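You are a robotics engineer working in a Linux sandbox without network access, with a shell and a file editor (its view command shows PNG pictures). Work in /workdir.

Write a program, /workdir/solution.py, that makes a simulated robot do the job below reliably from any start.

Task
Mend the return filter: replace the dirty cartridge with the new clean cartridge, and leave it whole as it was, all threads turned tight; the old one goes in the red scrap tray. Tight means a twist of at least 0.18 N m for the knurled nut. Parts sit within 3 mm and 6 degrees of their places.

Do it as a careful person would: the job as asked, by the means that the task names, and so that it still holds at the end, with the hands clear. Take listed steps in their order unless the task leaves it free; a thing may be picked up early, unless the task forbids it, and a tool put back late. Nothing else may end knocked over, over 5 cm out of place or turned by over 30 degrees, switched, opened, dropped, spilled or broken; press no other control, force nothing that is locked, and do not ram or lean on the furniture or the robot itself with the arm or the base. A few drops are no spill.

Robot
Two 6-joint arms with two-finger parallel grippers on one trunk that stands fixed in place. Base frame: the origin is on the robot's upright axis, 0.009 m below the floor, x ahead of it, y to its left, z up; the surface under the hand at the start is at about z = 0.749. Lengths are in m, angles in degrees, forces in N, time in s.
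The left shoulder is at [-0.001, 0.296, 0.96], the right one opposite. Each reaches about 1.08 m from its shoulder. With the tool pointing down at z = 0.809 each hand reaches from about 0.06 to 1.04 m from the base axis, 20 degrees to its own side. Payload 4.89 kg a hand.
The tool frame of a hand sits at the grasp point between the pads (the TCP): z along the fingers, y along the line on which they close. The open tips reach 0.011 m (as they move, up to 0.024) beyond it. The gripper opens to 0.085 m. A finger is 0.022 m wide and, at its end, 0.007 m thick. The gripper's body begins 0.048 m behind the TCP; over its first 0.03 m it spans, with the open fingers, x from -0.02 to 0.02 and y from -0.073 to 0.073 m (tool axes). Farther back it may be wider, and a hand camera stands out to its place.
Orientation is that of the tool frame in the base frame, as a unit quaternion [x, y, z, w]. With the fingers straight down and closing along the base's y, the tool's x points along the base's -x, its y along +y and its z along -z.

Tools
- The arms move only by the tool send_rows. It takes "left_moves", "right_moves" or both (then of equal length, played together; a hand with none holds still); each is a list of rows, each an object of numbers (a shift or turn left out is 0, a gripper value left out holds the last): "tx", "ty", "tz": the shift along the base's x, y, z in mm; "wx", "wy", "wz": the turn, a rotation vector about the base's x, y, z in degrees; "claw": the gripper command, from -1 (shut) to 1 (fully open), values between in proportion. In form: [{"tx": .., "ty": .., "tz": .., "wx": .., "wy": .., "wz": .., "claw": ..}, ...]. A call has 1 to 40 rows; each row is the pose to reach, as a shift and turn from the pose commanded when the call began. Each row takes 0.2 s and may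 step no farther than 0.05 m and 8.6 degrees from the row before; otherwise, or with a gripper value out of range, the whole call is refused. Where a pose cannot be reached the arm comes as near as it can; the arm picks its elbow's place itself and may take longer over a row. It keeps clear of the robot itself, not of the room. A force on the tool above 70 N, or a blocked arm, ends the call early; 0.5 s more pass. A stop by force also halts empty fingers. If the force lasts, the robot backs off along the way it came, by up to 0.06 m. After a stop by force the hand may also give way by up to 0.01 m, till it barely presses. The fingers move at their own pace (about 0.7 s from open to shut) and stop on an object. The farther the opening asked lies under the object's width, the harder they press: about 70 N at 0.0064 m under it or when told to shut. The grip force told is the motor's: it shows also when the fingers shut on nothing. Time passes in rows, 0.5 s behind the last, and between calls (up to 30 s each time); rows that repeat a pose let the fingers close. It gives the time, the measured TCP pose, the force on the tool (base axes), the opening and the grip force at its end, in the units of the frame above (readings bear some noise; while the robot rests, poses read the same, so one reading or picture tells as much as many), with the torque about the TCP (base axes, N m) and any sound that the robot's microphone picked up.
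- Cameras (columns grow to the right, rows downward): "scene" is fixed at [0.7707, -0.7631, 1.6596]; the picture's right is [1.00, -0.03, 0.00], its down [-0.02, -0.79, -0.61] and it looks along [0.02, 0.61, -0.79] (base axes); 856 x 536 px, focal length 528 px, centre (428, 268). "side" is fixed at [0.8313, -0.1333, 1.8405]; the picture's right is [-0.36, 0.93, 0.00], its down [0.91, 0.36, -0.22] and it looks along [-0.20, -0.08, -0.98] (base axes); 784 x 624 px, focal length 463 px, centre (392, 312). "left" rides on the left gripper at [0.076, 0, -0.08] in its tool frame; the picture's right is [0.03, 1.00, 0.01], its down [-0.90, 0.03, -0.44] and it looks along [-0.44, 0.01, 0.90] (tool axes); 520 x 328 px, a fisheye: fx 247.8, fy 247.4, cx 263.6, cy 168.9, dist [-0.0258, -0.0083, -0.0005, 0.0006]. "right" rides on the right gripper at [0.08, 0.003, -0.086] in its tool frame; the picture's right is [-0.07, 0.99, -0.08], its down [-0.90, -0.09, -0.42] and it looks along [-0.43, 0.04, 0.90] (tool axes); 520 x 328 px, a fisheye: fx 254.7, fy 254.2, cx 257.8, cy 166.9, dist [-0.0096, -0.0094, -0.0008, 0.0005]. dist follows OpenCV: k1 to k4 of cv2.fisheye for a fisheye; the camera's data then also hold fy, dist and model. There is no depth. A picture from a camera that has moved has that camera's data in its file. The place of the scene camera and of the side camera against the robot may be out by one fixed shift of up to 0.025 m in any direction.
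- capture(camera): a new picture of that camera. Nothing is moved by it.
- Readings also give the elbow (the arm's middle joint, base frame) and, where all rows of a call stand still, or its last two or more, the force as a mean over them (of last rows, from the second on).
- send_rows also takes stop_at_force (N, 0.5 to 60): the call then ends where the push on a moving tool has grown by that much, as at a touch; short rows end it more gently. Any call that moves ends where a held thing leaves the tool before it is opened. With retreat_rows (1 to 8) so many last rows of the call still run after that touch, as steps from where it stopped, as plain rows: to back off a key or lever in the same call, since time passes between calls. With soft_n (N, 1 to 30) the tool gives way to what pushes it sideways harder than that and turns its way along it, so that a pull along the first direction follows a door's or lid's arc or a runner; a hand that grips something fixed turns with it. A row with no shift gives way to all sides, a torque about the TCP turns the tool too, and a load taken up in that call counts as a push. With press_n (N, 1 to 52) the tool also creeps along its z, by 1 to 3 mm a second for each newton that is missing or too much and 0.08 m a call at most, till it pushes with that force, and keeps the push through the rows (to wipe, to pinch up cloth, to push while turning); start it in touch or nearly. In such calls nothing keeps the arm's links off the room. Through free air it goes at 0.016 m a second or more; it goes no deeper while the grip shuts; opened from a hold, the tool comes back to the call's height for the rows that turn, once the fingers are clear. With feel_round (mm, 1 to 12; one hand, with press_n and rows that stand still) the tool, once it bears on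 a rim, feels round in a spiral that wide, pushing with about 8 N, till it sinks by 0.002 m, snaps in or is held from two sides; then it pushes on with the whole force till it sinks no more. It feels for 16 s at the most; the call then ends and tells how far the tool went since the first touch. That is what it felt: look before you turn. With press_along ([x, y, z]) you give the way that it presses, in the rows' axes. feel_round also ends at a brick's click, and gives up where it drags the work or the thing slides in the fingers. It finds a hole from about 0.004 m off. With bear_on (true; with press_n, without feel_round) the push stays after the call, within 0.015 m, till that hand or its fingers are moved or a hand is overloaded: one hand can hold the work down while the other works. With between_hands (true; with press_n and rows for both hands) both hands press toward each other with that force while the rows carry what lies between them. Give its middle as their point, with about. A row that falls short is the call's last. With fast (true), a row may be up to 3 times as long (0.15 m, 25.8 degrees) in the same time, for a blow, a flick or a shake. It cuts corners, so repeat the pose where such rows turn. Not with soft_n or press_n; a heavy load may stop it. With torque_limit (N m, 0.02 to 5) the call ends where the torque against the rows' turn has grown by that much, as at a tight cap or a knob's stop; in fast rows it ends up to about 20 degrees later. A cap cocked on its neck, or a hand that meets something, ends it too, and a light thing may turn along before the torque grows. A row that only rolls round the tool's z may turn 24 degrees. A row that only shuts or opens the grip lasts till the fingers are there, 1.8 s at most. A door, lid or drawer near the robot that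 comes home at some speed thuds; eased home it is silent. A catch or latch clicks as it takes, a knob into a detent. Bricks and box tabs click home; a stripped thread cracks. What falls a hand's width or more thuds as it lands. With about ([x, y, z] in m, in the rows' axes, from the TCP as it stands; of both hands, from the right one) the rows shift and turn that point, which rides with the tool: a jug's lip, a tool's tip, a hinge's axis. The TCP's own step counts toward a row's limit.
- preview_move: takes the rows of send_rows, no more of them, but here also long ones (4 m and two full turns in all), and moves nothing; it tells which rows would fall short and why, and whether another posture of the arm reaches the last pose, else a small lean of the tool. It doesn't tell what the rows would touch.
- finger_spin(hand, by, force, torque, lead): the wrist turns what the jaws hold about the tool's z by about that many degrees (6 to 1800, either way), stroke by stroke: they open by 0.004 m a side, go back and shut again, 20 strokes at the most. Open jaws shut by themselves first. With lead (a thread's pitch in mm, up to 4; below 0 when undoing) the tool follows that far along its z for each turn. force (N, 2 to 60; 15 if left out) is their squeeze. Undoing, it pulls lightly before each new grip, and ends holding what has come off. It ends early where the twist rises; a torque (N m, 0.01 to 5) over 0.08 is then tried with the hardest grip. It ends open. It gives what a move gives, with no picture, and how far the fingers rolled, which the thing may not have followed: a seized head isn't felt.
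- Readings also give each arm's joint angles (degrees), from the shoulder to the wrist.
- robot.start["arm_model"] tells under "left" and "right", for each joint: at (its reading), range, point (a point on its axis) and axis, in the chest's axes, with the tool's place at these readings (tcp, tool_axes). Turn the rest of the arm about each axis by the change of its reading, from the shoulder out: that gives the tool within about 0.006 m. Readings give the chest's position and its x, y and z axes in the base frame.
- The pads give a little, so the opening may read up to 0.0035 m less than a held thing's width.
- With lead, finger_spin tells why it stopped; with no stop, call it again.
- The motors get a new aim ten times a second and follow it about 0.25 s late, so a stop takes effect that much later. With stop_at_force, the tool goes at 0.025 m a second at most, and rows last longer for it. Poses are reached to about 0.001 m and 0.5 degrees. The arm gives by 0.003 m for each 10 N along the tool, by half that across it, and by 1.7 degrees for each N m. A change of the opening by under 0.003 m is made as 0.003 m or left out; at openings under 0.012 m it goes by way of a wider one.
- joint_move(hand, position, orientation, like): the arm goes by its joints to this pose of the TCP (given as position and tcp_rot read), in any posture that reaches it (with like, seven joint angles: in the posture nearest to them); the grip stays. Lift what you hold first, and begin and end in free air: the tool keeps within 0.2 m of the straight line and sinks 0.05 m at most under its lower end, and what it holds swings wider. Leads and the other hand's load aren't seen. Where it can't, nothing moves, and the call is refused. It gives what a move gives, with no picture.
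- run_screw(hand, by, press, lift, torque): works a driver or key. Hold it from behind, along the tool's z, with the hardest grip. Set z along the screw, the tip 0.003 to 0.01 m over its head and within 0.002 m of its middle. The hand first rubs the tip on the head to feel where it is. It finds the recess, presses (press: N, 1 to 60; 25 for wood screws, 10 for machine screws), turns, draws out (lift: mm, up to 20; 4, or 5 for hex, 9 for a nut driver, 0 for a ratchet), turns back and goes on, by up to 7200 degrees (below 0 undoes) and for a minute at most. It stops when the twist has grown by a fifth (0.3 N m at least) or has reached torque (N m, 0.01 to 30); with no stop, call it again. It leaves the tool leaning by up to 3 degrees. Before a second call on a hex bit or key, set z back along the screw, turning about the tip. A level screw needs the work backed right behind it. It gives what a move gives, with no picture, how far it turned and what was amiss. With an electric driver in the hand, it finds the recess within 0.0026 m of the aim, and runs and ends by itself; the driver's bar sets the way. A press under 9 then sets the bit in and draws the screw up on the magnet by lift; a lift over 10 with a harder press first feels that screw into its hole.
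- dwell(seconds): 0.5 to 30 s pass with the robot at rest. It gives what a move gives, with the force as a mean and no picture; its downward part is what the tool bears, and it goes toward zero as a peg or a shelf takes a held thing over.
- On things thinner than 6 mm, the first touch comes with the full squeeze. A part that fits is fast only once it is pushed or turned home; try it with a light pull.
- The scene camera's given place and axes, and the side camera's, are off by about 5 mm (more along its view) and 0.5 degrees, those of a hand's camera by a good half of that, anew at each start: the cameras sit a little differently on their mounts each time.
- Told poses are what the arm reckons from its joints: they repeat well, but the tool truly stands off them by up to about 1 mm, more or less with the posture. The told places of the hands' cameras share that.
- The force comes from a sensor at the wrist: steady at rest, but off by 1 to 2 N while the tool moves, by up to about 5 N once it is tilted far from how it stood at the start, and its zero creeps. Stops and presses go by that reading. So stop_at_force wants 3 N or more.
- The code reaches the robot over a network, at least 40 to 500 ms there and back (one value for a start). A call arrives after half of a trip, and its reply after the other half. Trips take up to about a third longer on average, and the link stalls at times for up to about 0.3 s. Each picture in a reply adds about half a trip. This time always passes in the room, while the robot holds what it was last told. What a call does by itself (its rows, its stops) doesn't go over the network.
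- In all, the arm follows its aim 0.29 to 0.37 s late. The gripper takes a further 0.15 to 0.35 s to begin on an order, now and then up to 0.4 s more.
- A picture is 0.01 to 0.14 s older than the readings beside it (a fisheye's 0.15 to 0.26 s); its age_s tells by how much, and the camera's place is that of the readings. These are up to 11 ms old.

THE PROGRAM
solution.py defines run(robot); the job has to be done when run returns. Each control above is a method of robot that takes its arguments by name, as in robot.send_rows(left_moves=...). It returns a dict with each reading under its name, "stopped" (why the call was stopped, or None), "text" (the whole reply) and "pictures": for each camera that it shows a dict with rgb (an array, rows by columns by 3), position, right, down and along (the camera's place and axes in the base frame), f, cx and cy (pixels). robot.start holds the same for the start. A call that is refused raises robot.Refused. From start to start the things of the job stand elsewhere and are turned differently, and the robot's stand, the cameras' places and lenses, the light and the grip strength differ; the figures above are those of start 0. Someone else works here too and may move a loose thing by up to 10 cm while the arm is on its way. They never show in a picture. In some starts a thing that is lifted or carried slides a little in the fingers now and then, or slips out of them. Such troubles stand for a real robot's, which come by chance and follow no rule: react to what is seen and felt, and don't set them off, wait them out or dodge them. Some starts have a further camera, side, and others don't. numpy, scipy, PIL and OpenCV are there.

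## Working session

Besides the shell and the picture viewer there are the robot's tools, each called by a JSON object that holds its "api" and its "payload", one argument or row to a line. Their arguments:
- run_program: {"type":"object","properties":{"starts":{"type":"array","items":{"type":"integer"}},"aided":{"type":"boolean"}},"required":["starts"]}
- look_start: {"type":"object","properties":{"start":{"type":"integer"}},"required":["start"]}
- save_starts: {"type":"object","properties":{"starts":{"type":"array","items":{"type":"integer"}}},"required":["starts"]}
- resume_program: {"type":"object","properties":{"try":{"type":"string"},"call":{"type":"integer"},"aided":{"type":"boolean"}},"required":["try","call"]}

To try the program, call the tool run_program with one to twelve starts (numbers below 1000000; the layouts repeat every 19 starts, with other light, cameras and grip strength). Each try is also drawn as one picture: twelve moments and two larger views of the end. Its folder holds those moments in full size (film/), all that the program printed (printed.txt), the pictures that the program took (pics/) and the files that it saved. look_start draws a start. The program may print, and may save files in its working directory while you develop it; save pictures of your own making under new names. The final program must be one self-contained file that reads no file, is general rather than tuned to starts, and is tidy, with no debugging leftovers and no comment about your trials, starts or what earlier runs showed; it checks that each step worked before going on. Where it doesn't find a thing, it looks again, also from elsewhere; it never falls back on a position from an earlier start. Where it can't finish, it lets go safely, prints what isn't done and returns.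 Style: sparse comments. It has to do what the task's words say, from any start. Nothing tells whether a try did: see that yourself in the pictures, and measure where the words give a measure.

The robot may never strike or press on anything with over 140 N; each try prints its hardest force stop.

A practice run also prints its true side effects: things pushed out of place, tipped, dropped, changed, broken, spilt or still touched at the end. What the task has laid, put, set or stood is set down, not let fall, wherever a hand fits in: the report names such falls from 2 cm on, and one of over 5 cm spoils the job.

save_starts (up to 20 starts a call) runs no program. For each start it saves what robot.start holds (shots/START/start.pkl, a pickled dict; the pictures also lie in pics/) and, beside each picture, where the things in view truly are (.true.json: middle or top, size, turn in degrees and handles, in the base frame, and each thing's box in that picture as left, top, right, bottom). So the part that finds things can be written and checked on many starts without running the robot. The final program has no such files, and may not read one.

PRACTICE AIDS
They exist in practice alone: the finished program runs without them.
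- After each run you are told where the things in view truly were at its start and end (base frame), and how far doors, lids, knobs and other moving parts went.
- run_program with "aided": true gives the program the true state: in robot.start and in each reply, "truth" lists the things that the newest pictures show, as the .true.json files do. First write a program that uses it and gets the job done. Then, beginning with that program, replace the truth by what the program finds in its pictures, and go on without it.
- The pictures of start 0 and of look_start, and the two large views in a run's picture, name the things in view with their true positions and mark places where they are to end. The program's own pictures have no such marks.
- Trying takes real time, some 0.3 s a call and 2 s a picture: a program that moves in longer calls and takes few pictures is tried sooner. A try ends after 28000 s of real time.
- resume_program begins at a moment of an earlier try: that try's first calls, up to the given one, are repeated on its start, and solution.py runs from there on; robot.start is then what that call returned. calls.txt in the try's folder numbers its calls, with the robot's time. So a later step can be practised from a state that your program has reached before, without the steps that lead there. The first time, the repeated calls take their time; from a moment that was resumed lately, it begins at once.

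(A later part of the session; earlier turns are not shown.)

```bash
cd /workdir && ls -la . src dev bak && wc -l src/*.py
```

```text
.:
total 108
drwxr-xr-x 10 agent agent  4096 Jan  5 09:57 .
drwxr-xr-x 22 root  root   4096 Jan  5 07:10 ..
drwxr-xr-x  2 agent agent  4096 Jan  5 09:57 __pycache__
drwxr-xr-x  4 agent agent  4096 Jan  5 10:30 bak
drwxr-xr-x  2 agent agent  4096 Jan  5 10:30 dev
drwxr-xr-x  2 agent agent  4096 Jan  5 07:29 pics
drwxr-xr-x 27 agent agent  4096 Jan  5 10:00 runs
drwxr-xr-x 42 agent agent  4096 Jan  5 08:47 shots
-rw-r--r--  1 agent agent 62291 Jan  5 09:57 solution.py
drwxr-xr-x  2 agent agent  4096 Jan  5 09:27 src
drwxr-xr-x  3 agent agent  4096 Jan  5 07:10 start0

bak:
total 16
drwxr-xr-x  4 agent agent 4096 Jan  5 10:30 .
drwxr-xr-x 10 agent agent 4096 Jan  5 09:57 ..
drwxr-xr-x  2 agent agent 4096 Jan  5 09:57 src_012
drwxr-xr-x  2 agent agent 4096 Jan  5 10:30 src_013

dev:
total 132
drwxr-xr-x  2 agent agent 4096 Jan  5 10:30 .
drwxr-xr-x 10 agent agent 4096 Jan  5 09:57 ..
-rw-r--r--  1 agent agent 2631 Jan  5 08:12 base.py
-rwxr-xr-x  1 agent agent  283 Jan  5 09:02 build.sh
-rw-r--r--  1 agent agent 1855 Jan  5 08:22 cal0.py
-rw-r--r--  1 agent agent  785 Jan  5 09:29 calls.py
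-rw-r--r--  1 agent agent 1164 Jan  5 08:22 cam0.py
-rw-r--r--  1 agent agent 2690 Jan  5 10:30 dbg.py
-rw-r--r--  1 agent agent  908 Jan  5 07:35 e1.py
-rw-r--r--  1 agent agent 2006 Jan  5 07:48 e2.py
-rw-r--r--  1 agent agent 3552 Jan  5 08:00 e3.py
-rw-r--r--  1 agent agent 2031 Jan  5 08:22 e4.py
-rw-r--r--  1 agent agent 1260 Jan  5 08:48 e5.py
-rw-r--r--  1 agent agent  631 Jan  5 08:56 e6.py
-rw-r--r--  1 agent agent  224 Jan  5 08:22 fix0.npy
-rw-r--r--  1 agent agent  793 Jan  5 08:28 g1.py
-rw-r--r--  1 agent agent 1965 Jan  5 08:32 g2.py
-rw-r--r--  1 agent agent 1022 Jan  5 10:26 hist.py
-rw-r--r--  1 agent agent 1345 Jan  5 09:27 hook.py
-rw-r--r--  1 agent agent 1231 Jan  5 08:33 k1.py
-rw-r--r--  1 agent agent  765 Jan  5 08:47 k2.py
-rw-r--r--  1 agent agent  703 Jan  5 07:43 mont.py
-rw-r--r--  1 agent agent 1699 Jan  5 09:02 s1.py
-rw-r--r--  1 agent agent  192 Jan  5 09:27 sub.py
-rw-r--r--  1 agent agent  450 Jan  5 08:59 t1.py
-rw-r--r--  1 agent agent 1320 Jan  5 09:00 t2.py
-rw-r--r--  1 agent agent  554 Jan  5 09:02 t3.py
-rw-r--r--  1 agent agent  626 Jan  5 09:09 t4.py
-rw-r--r--  1 agent agent  983 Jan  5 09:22 t5.py
-rw-r--r--  1 agent agent 1099 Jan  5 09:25 t6.py
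-rw-r--r--  1 agent agent  438 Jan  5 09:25 t7.py
-rw-r--r--  1 agent agent  909 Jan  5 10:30 t8.py
-rw-r--r--  1 agent agent 3161 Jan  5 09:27 util.py

src:
total 92
drwxr-xr-x  2 agent agent  4096 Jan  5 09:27 .
drwxr-xr-x 10 agent agent  4096 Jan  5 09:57 ..
-rw-r--r--  1 agent agent  6628 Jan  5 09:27 10_camera.py
-rw-r--r--  1 agent agent  5864 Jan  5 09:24 20_shapes.py
-rw-r--r--  1 agent agent  4559 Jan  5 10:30 30_fit.py
-rw-r--r--  1 agent agent  5130 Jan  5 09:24 35_find.py
-rw-r--r--  1 agent agent  8439 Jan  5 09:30 40_arm.py
-rw-r--r--  1 agent agent  2402 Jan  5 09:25 45_bench.py
-rw-r--r--  1 agent agent 11526 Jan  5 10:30 50_scene.py
-rw-r--r--  1 agent agent  3413 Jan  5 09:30 55_survey.py
-rw-r--r--  1 agent agent 11469 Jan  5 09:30 60_hand.py
-rw-r--r--  1 agent agent  4239 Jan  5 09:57 70_job.py
  187 src/10_camera.py
  118 src/20_shapes.py
   80 src/30_fit.py
  102 src/35_find.py
  183 src/40_arm.py
   51 src/45_bench.py
  218 src/50_scene.py
   80 src/55_survey.py
  231 src/60_hand.py
  109 src/70_job.py
 1359 total
```

```bash
cd /workdir && cat src/00*.py src/10_camera.py src/20_shapes.py
```

```text
"""Changes the return filter's cartridge, guided by one hand's camera and by touch."""
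from functools import lru_cache

import cv2
import numpy as np
from scipy.optimize import least_squares
from scipy.spatial.transform import Rotation

X, Y, Z = np.eye(3)
MM = 0.001


class Failed(Exception):
    """A step cannot be finished."""


class Setback(Exception):
    """A step went wrong in a way that another attempt may mend."""


def turn(axis, degrees):
    return Rotation.from_rotvec(np.asarray(axis) * degrees, degrees=True).as_matrix()


def rotvec(matrix):
    return Rotation.from_matrix(matrix).as_rotvec(degrees=True)


def heading(degrees):
    return np.array([np.cos(np.radians(degrees)), np.sin(np.radians(degrees)), 0.0])


def bearing(vector):
    return float(np.degrees(np.arctan2(vector[1], vector[0])))


def wrap(angle, period=360.0):
    return (angle + period / 2) % period - period / 2


def norm(vector):
    return np.linalg.norm(vector, axis=-1)


def at_height(point, z):
    return np.array([point[0], point[1], z])


class Pose:
    def __init__(self, p, R=None):
        self.p = np.array(p, float)
        self.R = np.eye(3) if R is None else R

    def __call__(self, points):
        return np.asarray(points) @ self.R.T + self.p

    def __mul__(self, other):
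        return Pose(self(other.p), self.R @ other.R)

    def inverse(self):
        return Pose(-self.p @ self.R, self.R.T)

    def shifted(self, by):
        return Pose(self.p + by, self.R)

    @property
    def yaw(self):
        return bearing(self.R[:, 0])

    @property
    def tilt(self):
        return float(np.degrees(np.arccos(np.clip(self.R[2, 2], -1, 1))))


def white_balance(picture):
    """Channel gains that make the picture's prevailing colour, that of bench and floor, grey."""
    rgb = cv2.blur(np.asarray(picture["rgb"], np.float32), (4, 4))[::4, ::4].reshape(-1, 3)
    rgb = rgb[(rgb.min(1) > 30) & (rgb.max(1) < 250)]
    tint = np.log(rgb / rgb[:, 1:2])
    grey = np.median(tint, 0)
    for _ in range(3):
        grey = np.average(tint, 0, rgb.min(1) ** 2 * np.exp(-(norm(tint - grey) / 0.13) ** 2))
    return np.exp(-grey)


class View:
    """A picture with its camera; `mount` corrects a hand camera's place in the tool frame."""

    def __init__(self, picture, gains=None, tool=None, mount=np.zeros(6), screens=()):
        self.picture, self.tool, self.screens = picture, tool, list(screens)
        self.rgb = (picture["rgb"] * (white_balance(picture) if gains is None else gains)).astype(np.float32)
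        self.focal = np.array([picture["f"], picture.get("fy", picture["f"])])
        self.centre = np.array([picture["cx"], picture["cy"]])
        self.dist = picture["dist"] if picture.get("model") == "fisheye" else None
        self.smooth = cv2.GaussianBlur(self.rgb, (0, 0), 1.0)
        self.tone = cv2.GaussianBlur(np.sqrt(self.rgb + 8) * 20, (0, 0), 0.7)
        self.remount(mount)

    def remount(self, mount):
        T = self.tool.R if self.tool else np.eye(3)
        axes = np.array([self.picture[k] for k in ("right", "down", "along")]).T
        self.eye = np.array(self.picture["position"]) + T @ mount[:3]
        self.axes = Rotation.from_rotvec(T @ mount[3:]).as_matrix() @ axes

    def bend(self, angle):
        if self.dist is None:
            return np.tan(np.minimum(angle, 1.5))
        k, a = self.dist, np.minimum(angle, 1.5) ** 2
        return angle * (1 + a * (k[0] + a * (k[1] + a * (k[2] + a * k[3]))))

    def project(self, points):
        c = (np.asarray(points) - self.eye) @ self.axes
        r = np.hypot(c[..., 0], c[..., 1]) + 1e-12
        return self.centre + self.focal * c[..., :2] * (self.bend(np.arctan2(r, c[..., 2])) / r)[..., None]

    def rays(self, pixels):
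        d = (np.asarray(pixels, float) - self.centre) / self.focal
        r = norm(d)[..., None] + 1e-12
        angles = np.linspace(0, 1.45, 1500)
        a = np.interp(r, self.bend(angles), angles)
        return np.concatenate([d / r * np.sin(a), np.cos(a)], -1) @ self.axes.T

    def on_plane(self, pixels, z):
        ray = self.rays(pixels)
        return self.eye + ray * (z - self.eye[2]) / np.minimum(ray[..., 2:], -1e-3)

    def inside(self, pixels, margin=3):
        h, w = self.rgb.shape[:2]
        u, v = pixels[..., 0], pixels[..., 1]
        ok = (u >= margin) & (v >= margin) & (u < w - 1 - margin) & (v < h - 1 - margin)
        return ok if self.dist is None else ok & (norm(pixels - self.centre) < 0.47 * w - margin)

    def sample(self, image, pixels):
        q = np.asarray(pixels, np.float32)
        flat = q.ndim == 2
        q = q[None] if flat else q
        got = cv2.remap(image, q[..., 0], q[..., 1], cv2.INTER_LINEAR, borderMode=cv2.BORDER_REPLICATE)
        return got[0] if flat else got

    def sees(self, points, others=()):
        ok = self.inside(self.project(points))
        for shape, pose in self.screens + list(others):
            ok &= ~shape.hides(pose, points, self.eye)
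        return ok

    def uncovered(self, others=(), margin=2):
        """The pixels that show neither the hand nor any of the other things."""
        covered = np.zeros(self.rgb.shape[:2], np.uint8)
        for shapes, grow in ((self.screens, 8), (others, margin)):
            for shape, pose in shapes:
                covered |= shape.silhouette(pose, self)
            covered = cv2.dilate(covered, np.ones((2 * grow + 1,) * 2))
        return (covered == 0) & self.inside(np.indices(covered.shape[::-1]).T, 8)

    def laid_out(self, mask, grid):
        return self.sample(mask.astype(np.float32), self.project(grid)) > 0.5


def plane_grid(centre, half, step):
    offsets = np.arange(-half, half + step / 2, step)
    return centre + offsets[None, :, None] * X + offsets[:, None, None] * Y


def is_green(rgb):
    r, g, b = np.moveaxis(rgb, -1, 0)
    return (g > 1.07 * r + 2) & (g * g > 1.2 * r * b) & (g > b) & (b > 0.6 * g)


def is_orange(rgb):
    r, g, b = np.moveaxis(rgb, -1, 0)
    return (r > 1.35 * g) & (r > 1.6 * b) & (r > 35)


def is_brass(rgb):
    r, g, b = np.moveaxis(rgb, -1, 0)
    return (g > 1.5 * b + 5) & (r > 0.95 * g) & (r < 1.5 * g)


def blobs(mask, least):
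    count, labels, stats, centres = cv2.connectedComponentsWithStats(mask.astype(np.uint8))
    order = sorted(range(1, count), key=lambda k: -stats[k, cv2.CC_STAT_AREA])
    return [(labels == k, centres[k]) for k in order if stats[k, cv2.CC_STAT_AREA] >= least]


def opened(mask, radius):
    disc = cv2.getStructuringElement(cv2.MORPH_ELLIPSE, (2 * radius + 1,) * 2)
    return cv2.morphologyEx(mask.astype(np.uint8), cv2.MORPH_OPEN, disc) > 0


def ring(radius, corners=24, x=0.0, y=0.0):
    a = np.arange(corners) * 2 * np.pi / corners
    return np.c_[x + radius * np.cos(a), y + radius * np.sin(a)]


def box(half_x, half_y, x=0.0, y=0.0):
    return np.array([[half_x, half_y], [-half_x, half_y], [-half_x, -half_y], [half_x, -half_y]]) + [x, y]


def hull(*outlines):
    points = np.concatenate(outlines).astype(np.float32)
    return cv2.convexHull(points)[:, 0].astype(float)


class Shape:
    """Upright convex prisms (outline, foot, top) and flat marks (outline, height), given in mm."""

    def __init__(self, prisms, marks=(), size=1.0, spacing=1.5):
        k = size * MM
        self.spacing = spacing * k
        self.prisms = [(o * k, z0 * k, z1 * k) for o, z0, z1 in prisms]
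        self.height = max(z1 for _, _, z1 in self.prisms)
        self.middle = Z * self.height / 2
        self.corners = [np.r_[np.c_[o, np.full(len(o), z0)], np.c_[o, np.full(len(o), z1)]]
                        for o, z0, z1 in self.prisms]
        self.radius = max(norm(o).max() for o, _, _ in self.prisms)
        self.planes = []
        for o, z0, z1 in self.prisms:
            side = np.roll(o, -1, 0) - o
            n = np.c_[side[:, 1], -side[:, 0], np.zeros(len(o))] / norm(side)[:, None]
            self.planes.append((np.r_[n, [Z, -Z]], np.r_[(n[:, :2] * o).sum(1), z1, -z0]))
        loops = [(o, z) for o, z0, z1 in self.prisms for z in (z0, z1)] + [(o * k, z * k) for o, z in marks]
        self.rims = [np.concatenate(part) for part in zip(*(self.trace(o, z, self.spacing) for o, z in loops))]
        self.skin = np.concatenate([self.trace(o, z, 7 * MM)[0] for o, z0, z1 in self.prisms
                                    for z in np.linspace(z0, z1, 2 + int((z1 - z0) / 0.02))])

    @staticmethod
    def trace(outline, z, spacing):
        side = np.roll(outline, -1, 0) - outline
        ends = np.cumsum(norm(side))
        count = max(int(ends[-1] / spacing), 12)
        along = (np.arange(count) + 0.5) * ends[-1] / count
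        i = np.searchsorted(ends, along)
        tangent = side[i] / norm(side[i])[:, None]
        points = outline[i] + side[i] - tangent * (ends[i] - along)[:, None]
        return np.c_[points, np.full(count, z)], np.c_[tangent, np.zeros(count)]

    def hides(self, pose, points, eye):
        back = pose.inverse()
        start = back(points)
        ray = back(eye) - start
        hidden = np.zeros(start.shape[:-1], bool)
        for normals, offsets in self.planes:
            gap = offsets - 0.15 * MM - start @ normals.T
            rate = ray @ normals.T + 1e-12
            enter = np.where(rate < 0, gap / rate, 0).max(-1)
            leave = np.where(rate > 0, gap / rate, 1).min(-1)
            hidden |= enter < leave
        return hidden

    def distance(self, pose, points):
        local = pose.inverse()(points)
        return np.min([(local @ normals.T - offsets).max(-1) for normals, offsets in self.planes], 0)

    def edges(self, pose, view, others=()):
        """Points and tangents, in the shape's frame, of the edges that the view can show."""
        eye = pose.inverse()(view.eye)
        points, tangents = [self.rims[0]], [self.rims[1]]
        for (o, z0, z1), (normals, offsets) in zip(self.prisms, self.planes):
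            faces = (normals @ eye > offsets)[:-2]
            shown = faces != np.roll(faces, 1) if len(o) > 8 else faces | np.roll(faces, 1)
            heights = np.arange(z0 + self.spacing / 2, z1, self.spacing)
            for corner in o[shown]:
                points.append(np.c_[np.tile(corner, (len(heights), 1)), heights])
                tangents.append(np.tile(Z, (len(heights), 1)))
        points, tangents = np.concatenate(points), np.concatenate(tangents)
        sight = (points - eye) / norm(points - eye)[:, None]
        ok = view.sees(pose(points), [(self, pose)] + list(others)) & (norm(np.cross(sight, tangents)) > 0.25)
        return points[ok], tangents[ok]

    def silhouette(self, pose, view):
        mask = np.zeros(view.rgb.shape[:2], np.uint8)
        for corners in self.corners:
            outline = cv2.convexHull(np.round(view.project(pose(corners)) * 8).astype(np.int32))
            cv2.fillConvexPoly(mask, outline, 1, shift=3)
        return mask > 0


def gap(one, other):
    """The distance between two solids, each a shape with its pose; negative where they overlap."""
    return min(a[0].distance(a[1], b[1](b[0].skin)).min() for a, b in ((one, other), (other, one)))


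# The parts' drawings in mm; their true size is measured as one common factor.
BOLT_X, BOLT_Y, BOLT_TOP = 67.6, 43.1, 12.7
STUD_X, STUD_TOP, PITCH = 64.9, 77.3, 1.25
PLATE_TOP, FLANGE_TOP, COVER_FLANGE, DOME_TOP = 10.6, 60.6, 7.6, 49.5
BOWL_FLOOR, CARTRIDGE_TOP, VALVE_STUB = 17.6, 68.3, 9.8
FLANGE = hull(ring(31.4, 36), ring(13.7, 24, 64.5), ring(13.7, 24, -64.5))
BOLTS = np.array([[i * BOLT_X, j * BOLT_Y, BOLT_TOP] for i in (-1, 1) for j in (-1, 1)]) * MM
DRAWINGS = {
    "housing": ([(box(78.5, 54), 0, PLATE_TOP), (ring(28), PLATE_TOP, 51.2), (box(10, 42), 20, 40),
                 (FLANGE, 51.2, FLANGE_TOP)]
                + [(ring(3.2, 12, x), FLANGE_TOP, STUD_TOP) for x in (-STUD_X, STUD_X)], [], 3.0),
    "cover": ([(FLANGE, 0, COVER_FLANGE), (ring(27.7, 36), COVER_FLANGE, 46.2), (ring(13.5, 6), 48.4, 63.4)],
              [(ring(4.3, 24, x), COVER_FLANGE) for x in (-STUD_X, STUD_X)], 2.0),
    "cartridge": ([(ring(21.2, 36), 3, CARTRIDGE_TOP)], [(ring(9), CARTRIDGE_TOP), (ring(9), 0)], 1.5),
    "valve": ([(ring(7.4), 0, VALVE_STUB), (ring(14.7), VALVE_STUB, 12.5), (ring(13.3, 6), 12.5, 25.5)],
              [(ring(6), 25.5)], 1.0),
    "nut": ([(ring(7.2), 0, 5.4), (ring(12.5), 5.4, 16.7)], [(ring(3.8), 16.7), (ring(3.8), 0)], 0.8),
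}


def make_shape(kind, size):
    prisms, marks, spacing = DRAWINGS[kind]
    return Shape(prisms, marks, size, spacing)cat: 'src/00*.py': No such file or directory
```

```bash
cd /workdir && cat src/30_fit.py src/35_find.py
```

```text
def edge_offsets(view, points, tangents, reach):
    """For each model edge point: its pixel, its normal, and the offset and strength of the nearest real edge."""
    pixels = view.project(points)
    along = view.project(points + tangents * 0.2 * MM) - pixels
    normals = along[:, ::-1] * [1, -1] / (norm(along)[:, None] + 1e-12)
    steps = np.arange(-reach - 1, reach + 1.01, 0.5)
    profile = view.sample(view.tone, pixels[:, None] + normals[:, None] * steps[:, None])
    slope = norm(profile[:, 2:] - profile[:, :-2])
    before, here, after, steps = slope[:, :-2], slope[:, 1:-1], slope[:, 2:], steps[2:-2]
    merit = np.sqrt(here) * ((here >= before) & (here > after)) * np.exp(-0.7 * (steps / reach) ** 2)
    pick = np.arange(len(points)), merit.argmax(1)
    a, b, c = before[pick], here[pick], after[pick]
    offsets = steps[pick[1]] + np.clip(0.25 * (a - c) / np.minimum(a - 2 * b + c, -1e-6), -0.25, 0.25)
    return pixels, normals, offsets, b * (merit[pick] > 0)


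def fit_edges(shape, pose, views, slide=(X, Y), spin=(), others=(), reaches=(5, 3, 2, 1.5)):
    """Moves the shape along and about the given axes onto the pictures' edges; gives it with its support."""
    def moved(start, x):
        shift = sum((d * v * MM for d, v in zip(slide, x)), np.zeros(3))
        R = turn(sum((d * v for d, v in zip(spin, x[len(slide):])), np.zeros(3)), 1.0)
        middle = start(shape.middle)
        return Pose(middle + shift + R @ (start.p - middle), R @ start.R)

    count, support = len(slide) + len(spin), 0.0
    for reach in reaches:
        rows = []
        for view in views:
            points, tangents = shape.edges(pose, view, others)
            if len(points) < 20:
                continue
            pixels, normals, offsets, strength = edge_offsets(view, pose(points), tangents @ pose.R.T, reach)
            rates = [((view.project(moved(pose, e * 0.1)(points)) - pixels) * normals).sum(1) * 10
                     for e in np.eye(count)]
            rows.append(np.column_stack(rates + [offsets, strength]))
        if not rows:
            return pose, 0.0
        rows = np.concatenate(rows)
        J, offsets, trust = rows[:, :-2], rows[:, -2], np.clip((rows[:, -1] - 5) / 10, 0, 1)
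        x = np.zeros(count)
        for width in (reach, reach / 2, reach / 3):
            w = trust / (1 + ((offsets - J @ x) / width) ** 2)
            x = np.linalg.solve(J.T @ (J * w[:, None]) + 0.3 * np.eye(count), J.T @ (w * offsets))
        pose = moved(pose, x)
        support = float(np.mean(trust * np.exp(-0.5 * ((offsets - J @ x) / 0.9) ** 2)))
    return pose, support


def best_fit(shape, starts, views, **options):
    return max((fit_edges(shape, start, views, **options) for start in starts), key=lambda fit: fit[1])


def edge_maps(view, known, slack):
    """For eight directions, how near each pixel is to an edge that the known solids do not explain."""
    gx, gy = (cv2.Sobel(view.tone, -1, *order) / 8 for order in ((1, 0), (0, 1)))
    doubled = np.arctan2(2 * (gx * gy).sum(2), (gx * gx - gy * gy).sum(2))
    strength = np.clip((np.hypot(norm(gx), norm(gy)) - 4) / 10, 0, 1) * view.uncovered()
    for shape, pose in known:
        for pixel in view.project(pose(shape.edges(pose, view, known)[0])):
            cv2.circle(strength, np.round(pixel).astype(int).tolist(), 2, 0, -1)
    maps = [strength * np.maximum(-np.cos(doubled - k * np.pi / 4), 0) for k in range(8)]
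    return np.array([cv2.GaussianBlur(cv2.dilate(m, np.ones((slack, slack))), (0, 0), slack / 2) for m in maps])


def sweep(shape, R, footholds, views, maps):
    """Sets the shape, turned by R, on each foothold; gives the pose that meets most edges, with its score."""
    origins = footholds - at_height(R @ shape.middle, (shape.skin @ R[2]).min())
    pose, scores = Pose(np.median(origins, 0), R), np.zeros(len(origins))
    for view, chart in zip(views, maps):
        points, tangents = shape.edges(pose, view)
        every = slice(0, None, 1 + len(points) // 70)
        pixels = view.project(pose(points[every]))
        along = view.project(pose((points + tangents * MM)[every])) - pixels
        bins = np.round(np.arctan2(along[:, 1], along[:, 0]) * 8 / np.pi).astype(int) % 8
        shifts = view.project(origins + R @ shape.middle) - view.project(pose(shape.middle))
        u, v = ((shifts[:, None, i] + pixels[:, i] + 0.5).astype(int).clip(0, chart.shape[2 - i] - 1) for i in (0, 1))
        scores += chart[bins, v, u].sum(1) / max(len(bins), 20)
    return Pose(origins[scores.argmax()], R), scores.max()


def board_mask(view, z):
    """The grid of a level plane, its colours, and which of its cells lie within the green board."""
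    grid = plane_grid(np.array([0.85, 0.0, z]), 0.9, 4 * MM)
    pixels = view.project(grid)
    rgb = view.sample(view.smooth, pixels) * view.inside(pixels)[..., None]
    green = cv2.morphologyEx(is_green(rgb).astype(np.uint8), cv2.MORPH_OPEN, np.ones((3, 3)))
    best, most = np.zeros(green.shape, bool), 0
    for blob, _ in blobs(green, 1500)[:4]:
        outline = cv2.convexHull(cv2.findNonZero(blob.astype(np.uint8)))
        filled = cv2.fillConvexPoly(np.zeros_like(green), outline, 1) > 0
        merit = min((is_orange(rgb) & filled).sum(), 500) * (blob.sum() / filled.sum()) ** 2
        if merit > most:
            best, most = filled, merit
    return grid, rgb, best


def spot_housing(view, z):
    """Roughly where an orange thing stands on a dark plate on the board, or None."""
    grid, rgb, board = board_mask(view, z + 0.06)
    if not board.any():
        return None
    dark = (rgb.max(2) < 0.75 * np.median(rgb[board][:, 1])) & rgb.any(2) & ~is_green(rgb) & ~is_orange(rgb)
    best, most = None, 40
    for blob, _ in blobs(is_orange(rgb), 150):
        centre = grid[blob].mean(0)
        plate = (dark & board & (norm(grid - centre) < 0.11)).sum()
        if board[blob].mean() > 0.5 and plate / blob.sum() > 0.12 and plate > most:
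            best, most = at_height(centre, z), plate
    return best


def bolt_response(view, centre, half):
    grid = plane_grid(centre, half, MM)
    pixels = view.project(grid)
    light = cv2.GaussianBlur(np.sqrt(view.sample(view.rgb.min(2), pixels) + 8), (0, 0), 1.2)
    collar = cv2.circle(np.zeros((17, 17), np.uint8), (8, 8), 8, 1)
    return np.clip(light - cv2.dilate(light, collar), 0, 3) * view.inside(pixels)


def match_bolts(view, guess, size, spread):
    """The housing's pose, up to half a turn, at which its bolt pattern meets the most bright spots."""
    half = round(spread + 0.1, 3)
    response = bolt_response(view, guess + Z * BOLT_TOP * MM * size, half)
    response = cv2.GaussianBlur(cv2.dilate(response, np.ones((7, 7))), (0, 0), 2)
    middle, span = len(response) // 2, int(spread / MM)
    best, most = None, 0
    for factor in (0.94, 1.0, 1.06):
        for yaw in range(-90, 90, 2):
            corners = np.round(Pose([0, 0, 0], turn(Z, yaw))(BOLTS * size * factor) / MM).astype(int) + middle
            total = sum(response[y - span:y + span + 1, x - span:x + span + 1] for x, y, _ in corners)
            if total.max() > most:
                y, x = np.unravel_index(total.argmax(), total.shape)
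                best, most = Pose(guess + np.array([x - span, y - span, 0]) * MM, turn(Z, yaw)), total.max()
    return best


def bolt_pixels(view, bolts, others, slack):
    """The index and exact pixel of each bolt head that shows whole within `slack` of where it is expected."""
    found = []
    for index, bolt in enumerate(bolts):
        if not view.sees(bolt + np.c_[ring(6.5 * MM, 8), np.zeros(8)], others).all():
            continue
        step = 0.25 * MM
        grid = plane_grid(bolt, slack + 8 * MM, step)
        pixels = view.project(grid)
        light = view.sample(view.rgb.mean(2), pixels)
        response = cv2.resize(bolt_response(view, bolt, slack + 8 * MM), light.shape) * (norm(grid - bolt) < slack)
        if response.max() < 1:
            continue
        distance = norm(grid - grid[response > 0.8 * response.max()].mean(0))
        high, low = np.median(light[distance < 2.5 * MM]), np.median(light[np.abs(distance - 8 * MM) < MM])
        weight = np.clip((light - low) / max(high - low, 1) * 2.5 - 0.75, 0, 1) * (distance < 7.5 * MM)
        if 35 < weight.sum() * (step / MM) ** 2 < 110:
            found.append((index, (pixels * weight[..., None]).sum((0, 1)) / weight.sum()))
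    return found


def calibrate(views, housing):
    """Solves for the housing's pose and size and the camera's mount from the bolt heads in the views."""
    def unpack(x):
        return Pose(at_height(x * MM, housing.p[2]), turn(Z, x[2])), x[3] / 100, x[4:] * MM

    def misfit(x, seen):
        pose, size, mount = unpack(x)
        errors = [x[4:7] / 10, x[7:] / 18]
        for view, found in zip(views, seen):
            view.remount(mount)
            errors += [view.project(pose(BOLTS[index] * size)) - pixel for index, pixel in found]
        return np.concatenate(errors)

    x = np.r_[housing.p[:2] / MM, housing.yaw, 98, np.zeros(6)]
    for slack in (12 * MM, 5 * MM):
        pose, size, _ = unpack(x)
        body = [(make_shape("housing", size), pose), (make_shape("cover", size), pose.shifted(Z * FLANGE_TOP * MM))]
        body += [(make_shape("nut", size), Pose(pose(np.array([side * STUD_X, 0, 69]) * MM * size)))
                 for side in (-1, 1)]
        seen = [bolt_pixels(view, pose(BOLTS * size), body, slack) for view in views]
        x = least_squares(misfit, x, args=(seen,), loss="cauchy" if slack < 0.01 else "soft_l1", f_scale=0.5).x
    errors = misfit(x, seen)[6:].reshape(-1, 2)
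    return (*unpack(x), int((norm(errors) < 1).sum()))
```

```bash
cd /workdir && cat src/40_arm.py src/45_bench.py
```

```text
DOWN = turn(Y, 180)
FULL_OPEN = 0.085
ROW_KEYS = ("tx", "ty", "tz", "wx", "wy", "wz")


def pointing(yaw, lean=0.0):
    """Fingers down with the camera behind them, seen along `yaw`; `lean` swings the tips forward."""
    return turn(Z, yaw) @ turn(Y, -lean) @ DOWN


def swing_and_yaw(R):
    axis = np.cross(-Z, R[:, 2])
    swing = axis / (norm(axis) + 1e-12) * np.degrees(np.arctan2(norm(axis), -R[2, 2]))
    return swing, bearing(turn(swing, -1.0) @ -R[:, 0])


def tip_reach(opening):
    return float(np.interp(opening, [0, 0.025, 0.045, 0.065, 0.085], [0.0237, 0.0238, 0.0218, 0.0177, 0.011]))


@lru_cache(maxsize=64)
def hand_shape(opening, whole=True):
    half, tip = opening / MM / 2, tip_reach(opening) / MM
    pads = [(box(11.5, 5, 0, side * (half + 4)), tip - 40, tip + 0.5) for side in (-1, 1)]
    links = [(box(15, 14, 0, side * (half + 14)), -50, tip - 33) for side in (-1, 1)]
    body = [(box(38, 60), -80, -52)] + whole * [(box(20, 73), -78, -48), (box(38, 28, 70), -130, -72)]
    return Shape(pads + links + body, spacing=50)


class Linkage:
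    """The arm's geometry: where its links lie for a tool pose."""

    def __init__(self, start, hand):
        model = start["arm_model"][hand]
        point, across = np.array(model["point"]), np.array(model["axis"][1])
        self.base = point[0] + start["chest position"]
        self.upper_side, self.fore_side, self.wrist_side = (point[[1, 3, 5]] - point[0]) @ across
        flat = point - np.outer(point @ across, across)
        self.upper, self.fore = norm(flat[3] - flat[1]), norm(flat[4] - flat[3])
        to_tool = np.array(model["tcp"]) - point[5]
        self.knuckle = abs(to_tool @ model["axis"][5])
        self.hand = np.sqrt(to_tool @ to_tool - self.knuckle ** 2)

    def azimuth(self, point):
        d = (point - self.base)[:2]
        return bearing(d) - np.degrees(np.arcsin(np.clip(self.wrist_side / norm(d), -1, 1)))

    def solve(self, tool):
        """Gives the elbow's bend, the wrist's roll and the links as (end, end, radius), or None out of reach."""
        along = tool.R[:, 2]
        wrist = tool.p - self.hand * along
        ahead = heading(self.azimuth(wrist))
        across = np.cross(Z, ahead)
        knuckle = np.cross(along, across)
        if norm(knuckle) < 0.4:
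            return None
        knuckle /= norm(knuckle)
        inner = wrist - self.knuckle * knuckle
        out, up = (inner - self.base) @ ahead, inner[2] - self.base[2]
        cosine = (out ** 2 + up ** 2 - self.upper ** 2 - self.fore ** 2) / (2 * self.upper * self.fore)
        if not -0.9 < cosine < 1:
            return None
        bend = np.arccos(cosine)
        rise = np.arctan2(up, out) + np.arctan2(self.fore * np.sin(bend), self.upper + self.fore * cosine)
        elbow = self.base + self.upper * (ahead * np.cos(rise) + Z * np.sin(rise))
        outer = inner + across * (self.fore_side - self.wrist_side)
        cap = across * np.sign(self.wrist_side) * 0.02
        links = [(self.base + across * self.upper_side, elbow + across * self.upper_side, 0.055),
                 (elbow + across * self.upper_side + cap, elbow - cap, 0.06),
                 (elbow + across * self.fore_side, outer, 0.042), (outer - cap, inner, 0.044),
                 (inner - 0.025 * knuckle, wrist, 0.044), (wrist, tool.p - 0.09 * along, 0.044)]
        roll = np.degrees(np.arctan2(-tool.R[:, 1] @ knuckle, -tool.R[:, 0] @ knuckle))
        return np.degrees(bend), roll, links

    def reaches(self, tool, least_bend=18.0):
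        found = self.solve(tool)
        return found is not None and found[0] > least_bend and abs(found[1]) < 166

    def within_reach(self, tool):
        back = heading(bearing(self.base - tool.p))
        nearer = (tool.shifted(back * by) for by in np.arange(0, 0.4, 0.004))
        return next((pose for pose in nearer if self.reaches(pose, 8)), tool)

    def way(self, start, goal, shares):
        """Poses on the straight way, turning round the side that the wrist allows."""
        (swing0, yaw0), (swing1, yaw1) = swing_and_yaw(start.R), swing_and_yaw(goal.R)
        ahead0, ahead1 = (self.azimuth(t.p - self.hand * t.R[:, 2]) for t in (start, goal))
        yaw0, yaw1 = ahead0 + wrap(yaw0 - ahead0), ahead1 + wrap(yaw1 - ahead1)
        length, angle = norm(goal.p - start.p), abs(yaw1 - yaw0) + norm(swing1 - swing0)
        return [Pose(start.p + f * (goal.p - start.p),
                     turn(swing0 + f * (swing1 - swing0), 1.0) @ pointing(yaw0 + f * (yaw1 - yaw0)))
                for f in shares(length, angle)]


def eased(length, angle):
    count = int(np.ceil(max(length / 0.03, angle / 8.0, 0.5))) + 2
    steps = np.minimum(np.minimum(np.arange(1, count + 1), np.arange(count, 0, -1)), 3)
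    return np.cumsum(steps) / steps.sum()


class Arm:
    def __init__(self, robot, hand):
        self.robot, self.hand = robot, hand
        self.reading = robot.start
        self.linkage = Linkage(robot.start, hand)
        self.mount = np.zeros(6)
        self.gains = white_balance(robot.start["pictures"][hand])

    @property
    def tool(self):
        return Pose(self.reading[self.hand + "_position"],
                    Rotation.from_quat(self.reading[self.hand + "_tcp_rot"]).as_matrix())

    @property
    def opening(self):
        return self.reading[self.hand + "_gripper_width"]

    def send(self, rows, **options):
        self.reading = self.robot.send_rows(**{self.hand + "_moves": rows}, **options)
        dbg_reply(self, options)  #dbg
        return self.reading["stopped"]

    @staticmethod
    def row(shift=np.zeros(3), spin=np.zeros(3), opening=None):
        row = dict(zip(ROW_KEYS, map(float, np.r_[shift / MM, spin])))
        if opening is not None:
            row["claw"] = float(np.clip(2 * opening / FULL_OPEN - 1, -1, 1))
        return row

    def move(self, *goals, opening=None):
        """Runs through the goals on straight lines; gives the reason if it was stopped."""
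        origin, poses = self.tool, []
        for start, goal in zip((origin,) + goals, goals):
            if not poses or norm(goal.p - start.p) > MM or norm(rotvec(goal.R @ start.R.T)) > 0.5:
                poses += self.linkage.way(start, goal, eased)
        while poses:
            rows = []
            while poses and len(rows) < 40 and norm(rotvec(poses[0].R @ origin.R.T)) < 170:
                last = self.linkage.within_reach(poses.pop(0))
                rows.append(self.row(last.p - origin.p, rotvec(last.R @ origin.R.T), opening))
            origin = last
            if self.send(rows) or norm(self.tool.p - last.p) > 0.008:
                return self.reading["stopped"] or "out of reach"
        return None

    def withdraw(self, bench_z):
        rest = at_height(self.linkage.base + X * 0.36, bench_z + 0.45)
        self.move(Pose(at_height(self.tool.p, rest[2]), DOWN), Pose(rest, DOWN))

    def settle(self, goal, tolerance=0.45 * MM):
        """Corrects by small hops, since the joints ignore the tiniest steps."""
        for _ in range(5):
            error, twist = goal.p - self.tool.p, rotvec(goal.R @ self.tool.R.T)
            if norm(error[:2]) < tolerance and abs(error[2]) < 2 * tolerance and norm(twist) < 0.35:
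                return
            if norm(error) > 0.01 or norm(twist) > 3:
                stopped = self.move(goal)
            else:
                gain = 0.7 if norm(error) < 1.5 * MM else 1.0
                stopped = self.send([self.row(gain * error + Z * hop * MM, 0.7 * twist) for hop in (4, 4, 0, 0)])
            if stopped:
                return
            tolerance += 0.07 * MM

    def feel(self, shift, force=5.0, step=2.5 * MM):
        """Moves slowly until it meets something; tells whether it was stopped."""
        count = int(np.clip(np.ceil(norm(shift) / step), 1, 39))
        rows = [self.row(shift * (k + 1) / count) for k in range(count)]
        return bool(self.send(rows + rows[-1:], stop_at_force=force))

    def grip(self, opening):
        self.send([self.row(opening=opening)] * 3)

    def spin(self, **options):
        self.reading = self.robot.finger_spin(hand=self.hand, **options)
        dbg_reply(self, options)  #dbg
        return self.reading["stopped"] or ""

    def look(self):
        picture = self.robot.capture(camera=self.hand)["pictures"][self.hand]
        return View(picture, self.gains, self.tool, self.mount, [(hand_shape(self.opening, False), self.tool)])


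TALLEST = 0.28


class Board:
    """What views from above tell of the green board and of the things that stand round it."""
    STEP = 2.5 * MM

    def __init__(self, views, centre):
        self.z = centre[2]
        self.grid = plane_grid(centre, 0.65, self.STEP)
        seen, green, plain = np.sum([self.read(view) for view in views], 0)
        patches = blobs(opened(green > 0.45 * seen, 3), 5000)
        if not patches:
            raise Failed("the board was not found")
        corners = cv2.boxPoints(cv2.minAreaRect(np.float32(self.grid[patches[0][0]][:, :2] / MM)))
        self.beyond = Shape([(hull(corners), 0, 2000)], spacing=500).distance(Pose(np.zeros(3)), self.grid)
        self.to_clutter = self.depth(~opened((plain == 0) & (self.beyond > 0), 11))

    def read(self, view):
        seen = view.laid_out(view.uncovered(), self.grid)
        relief = cv2.morphologyEx(cv2.blur(view.tone, (3, 3)), cv2.MORPH_GRADIENT, np.ones((3, 3))).max(2)
        plain = self.depth(view.laid_out(relief < 12, self.grid) & seen) > 0.012
        grey = view.laid_out(view.smooth.min(2) > 0.8 * view.smooth.max(2), self.grid)
        return seen, seen & view.laid_out(is_green(view.smooth), self.grid), opened(plain & grey, 12)

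    def depth(self, mask):
        return cv2.distanceTransform(mask.astype(np.uint8), cv2.DIST_L2, 5) * self.STEP

    def at(self, chart, points):
        cells = np.clip(np.round((points - self.grid[0, 0]) / self.STEP), 0, len(chart) - 1).astype(int)
        return chart[cells[..., 1], cells[..., 0]]

    def inset(self, points):
        return -self.at(self.beyond, points)

    def risk(self, links):
        """Grows as the arm nears the things seen beside the board, or the space where unseen ones may stand."""
        total, shares = np.zeros(2), np.linspace(0, 1, 14)[:, None]
        for a, b, radius in links[2:]:
            points = a + shares * (b - a)
            aside = np.array([self.at(self.to_clutter, points) - 0.015, self.inset(points) + 0.1])
            above = points[:, 2] - self.z - TALLEST
            apart = np.where(aside > 0, np.hypot(aside, np.maximum(above, 0)), above)
            total = np.maximum(total, radius + 0.03 - apart.min(1))
        return total @ [1, 0.4]

    def spots(self, near):
        spots = self.grid[::6, ::6][self.beyond[::6, ::6] < -0.08]
        return spots[np.argsort(norm((spots - near)[:, :2]))]
```

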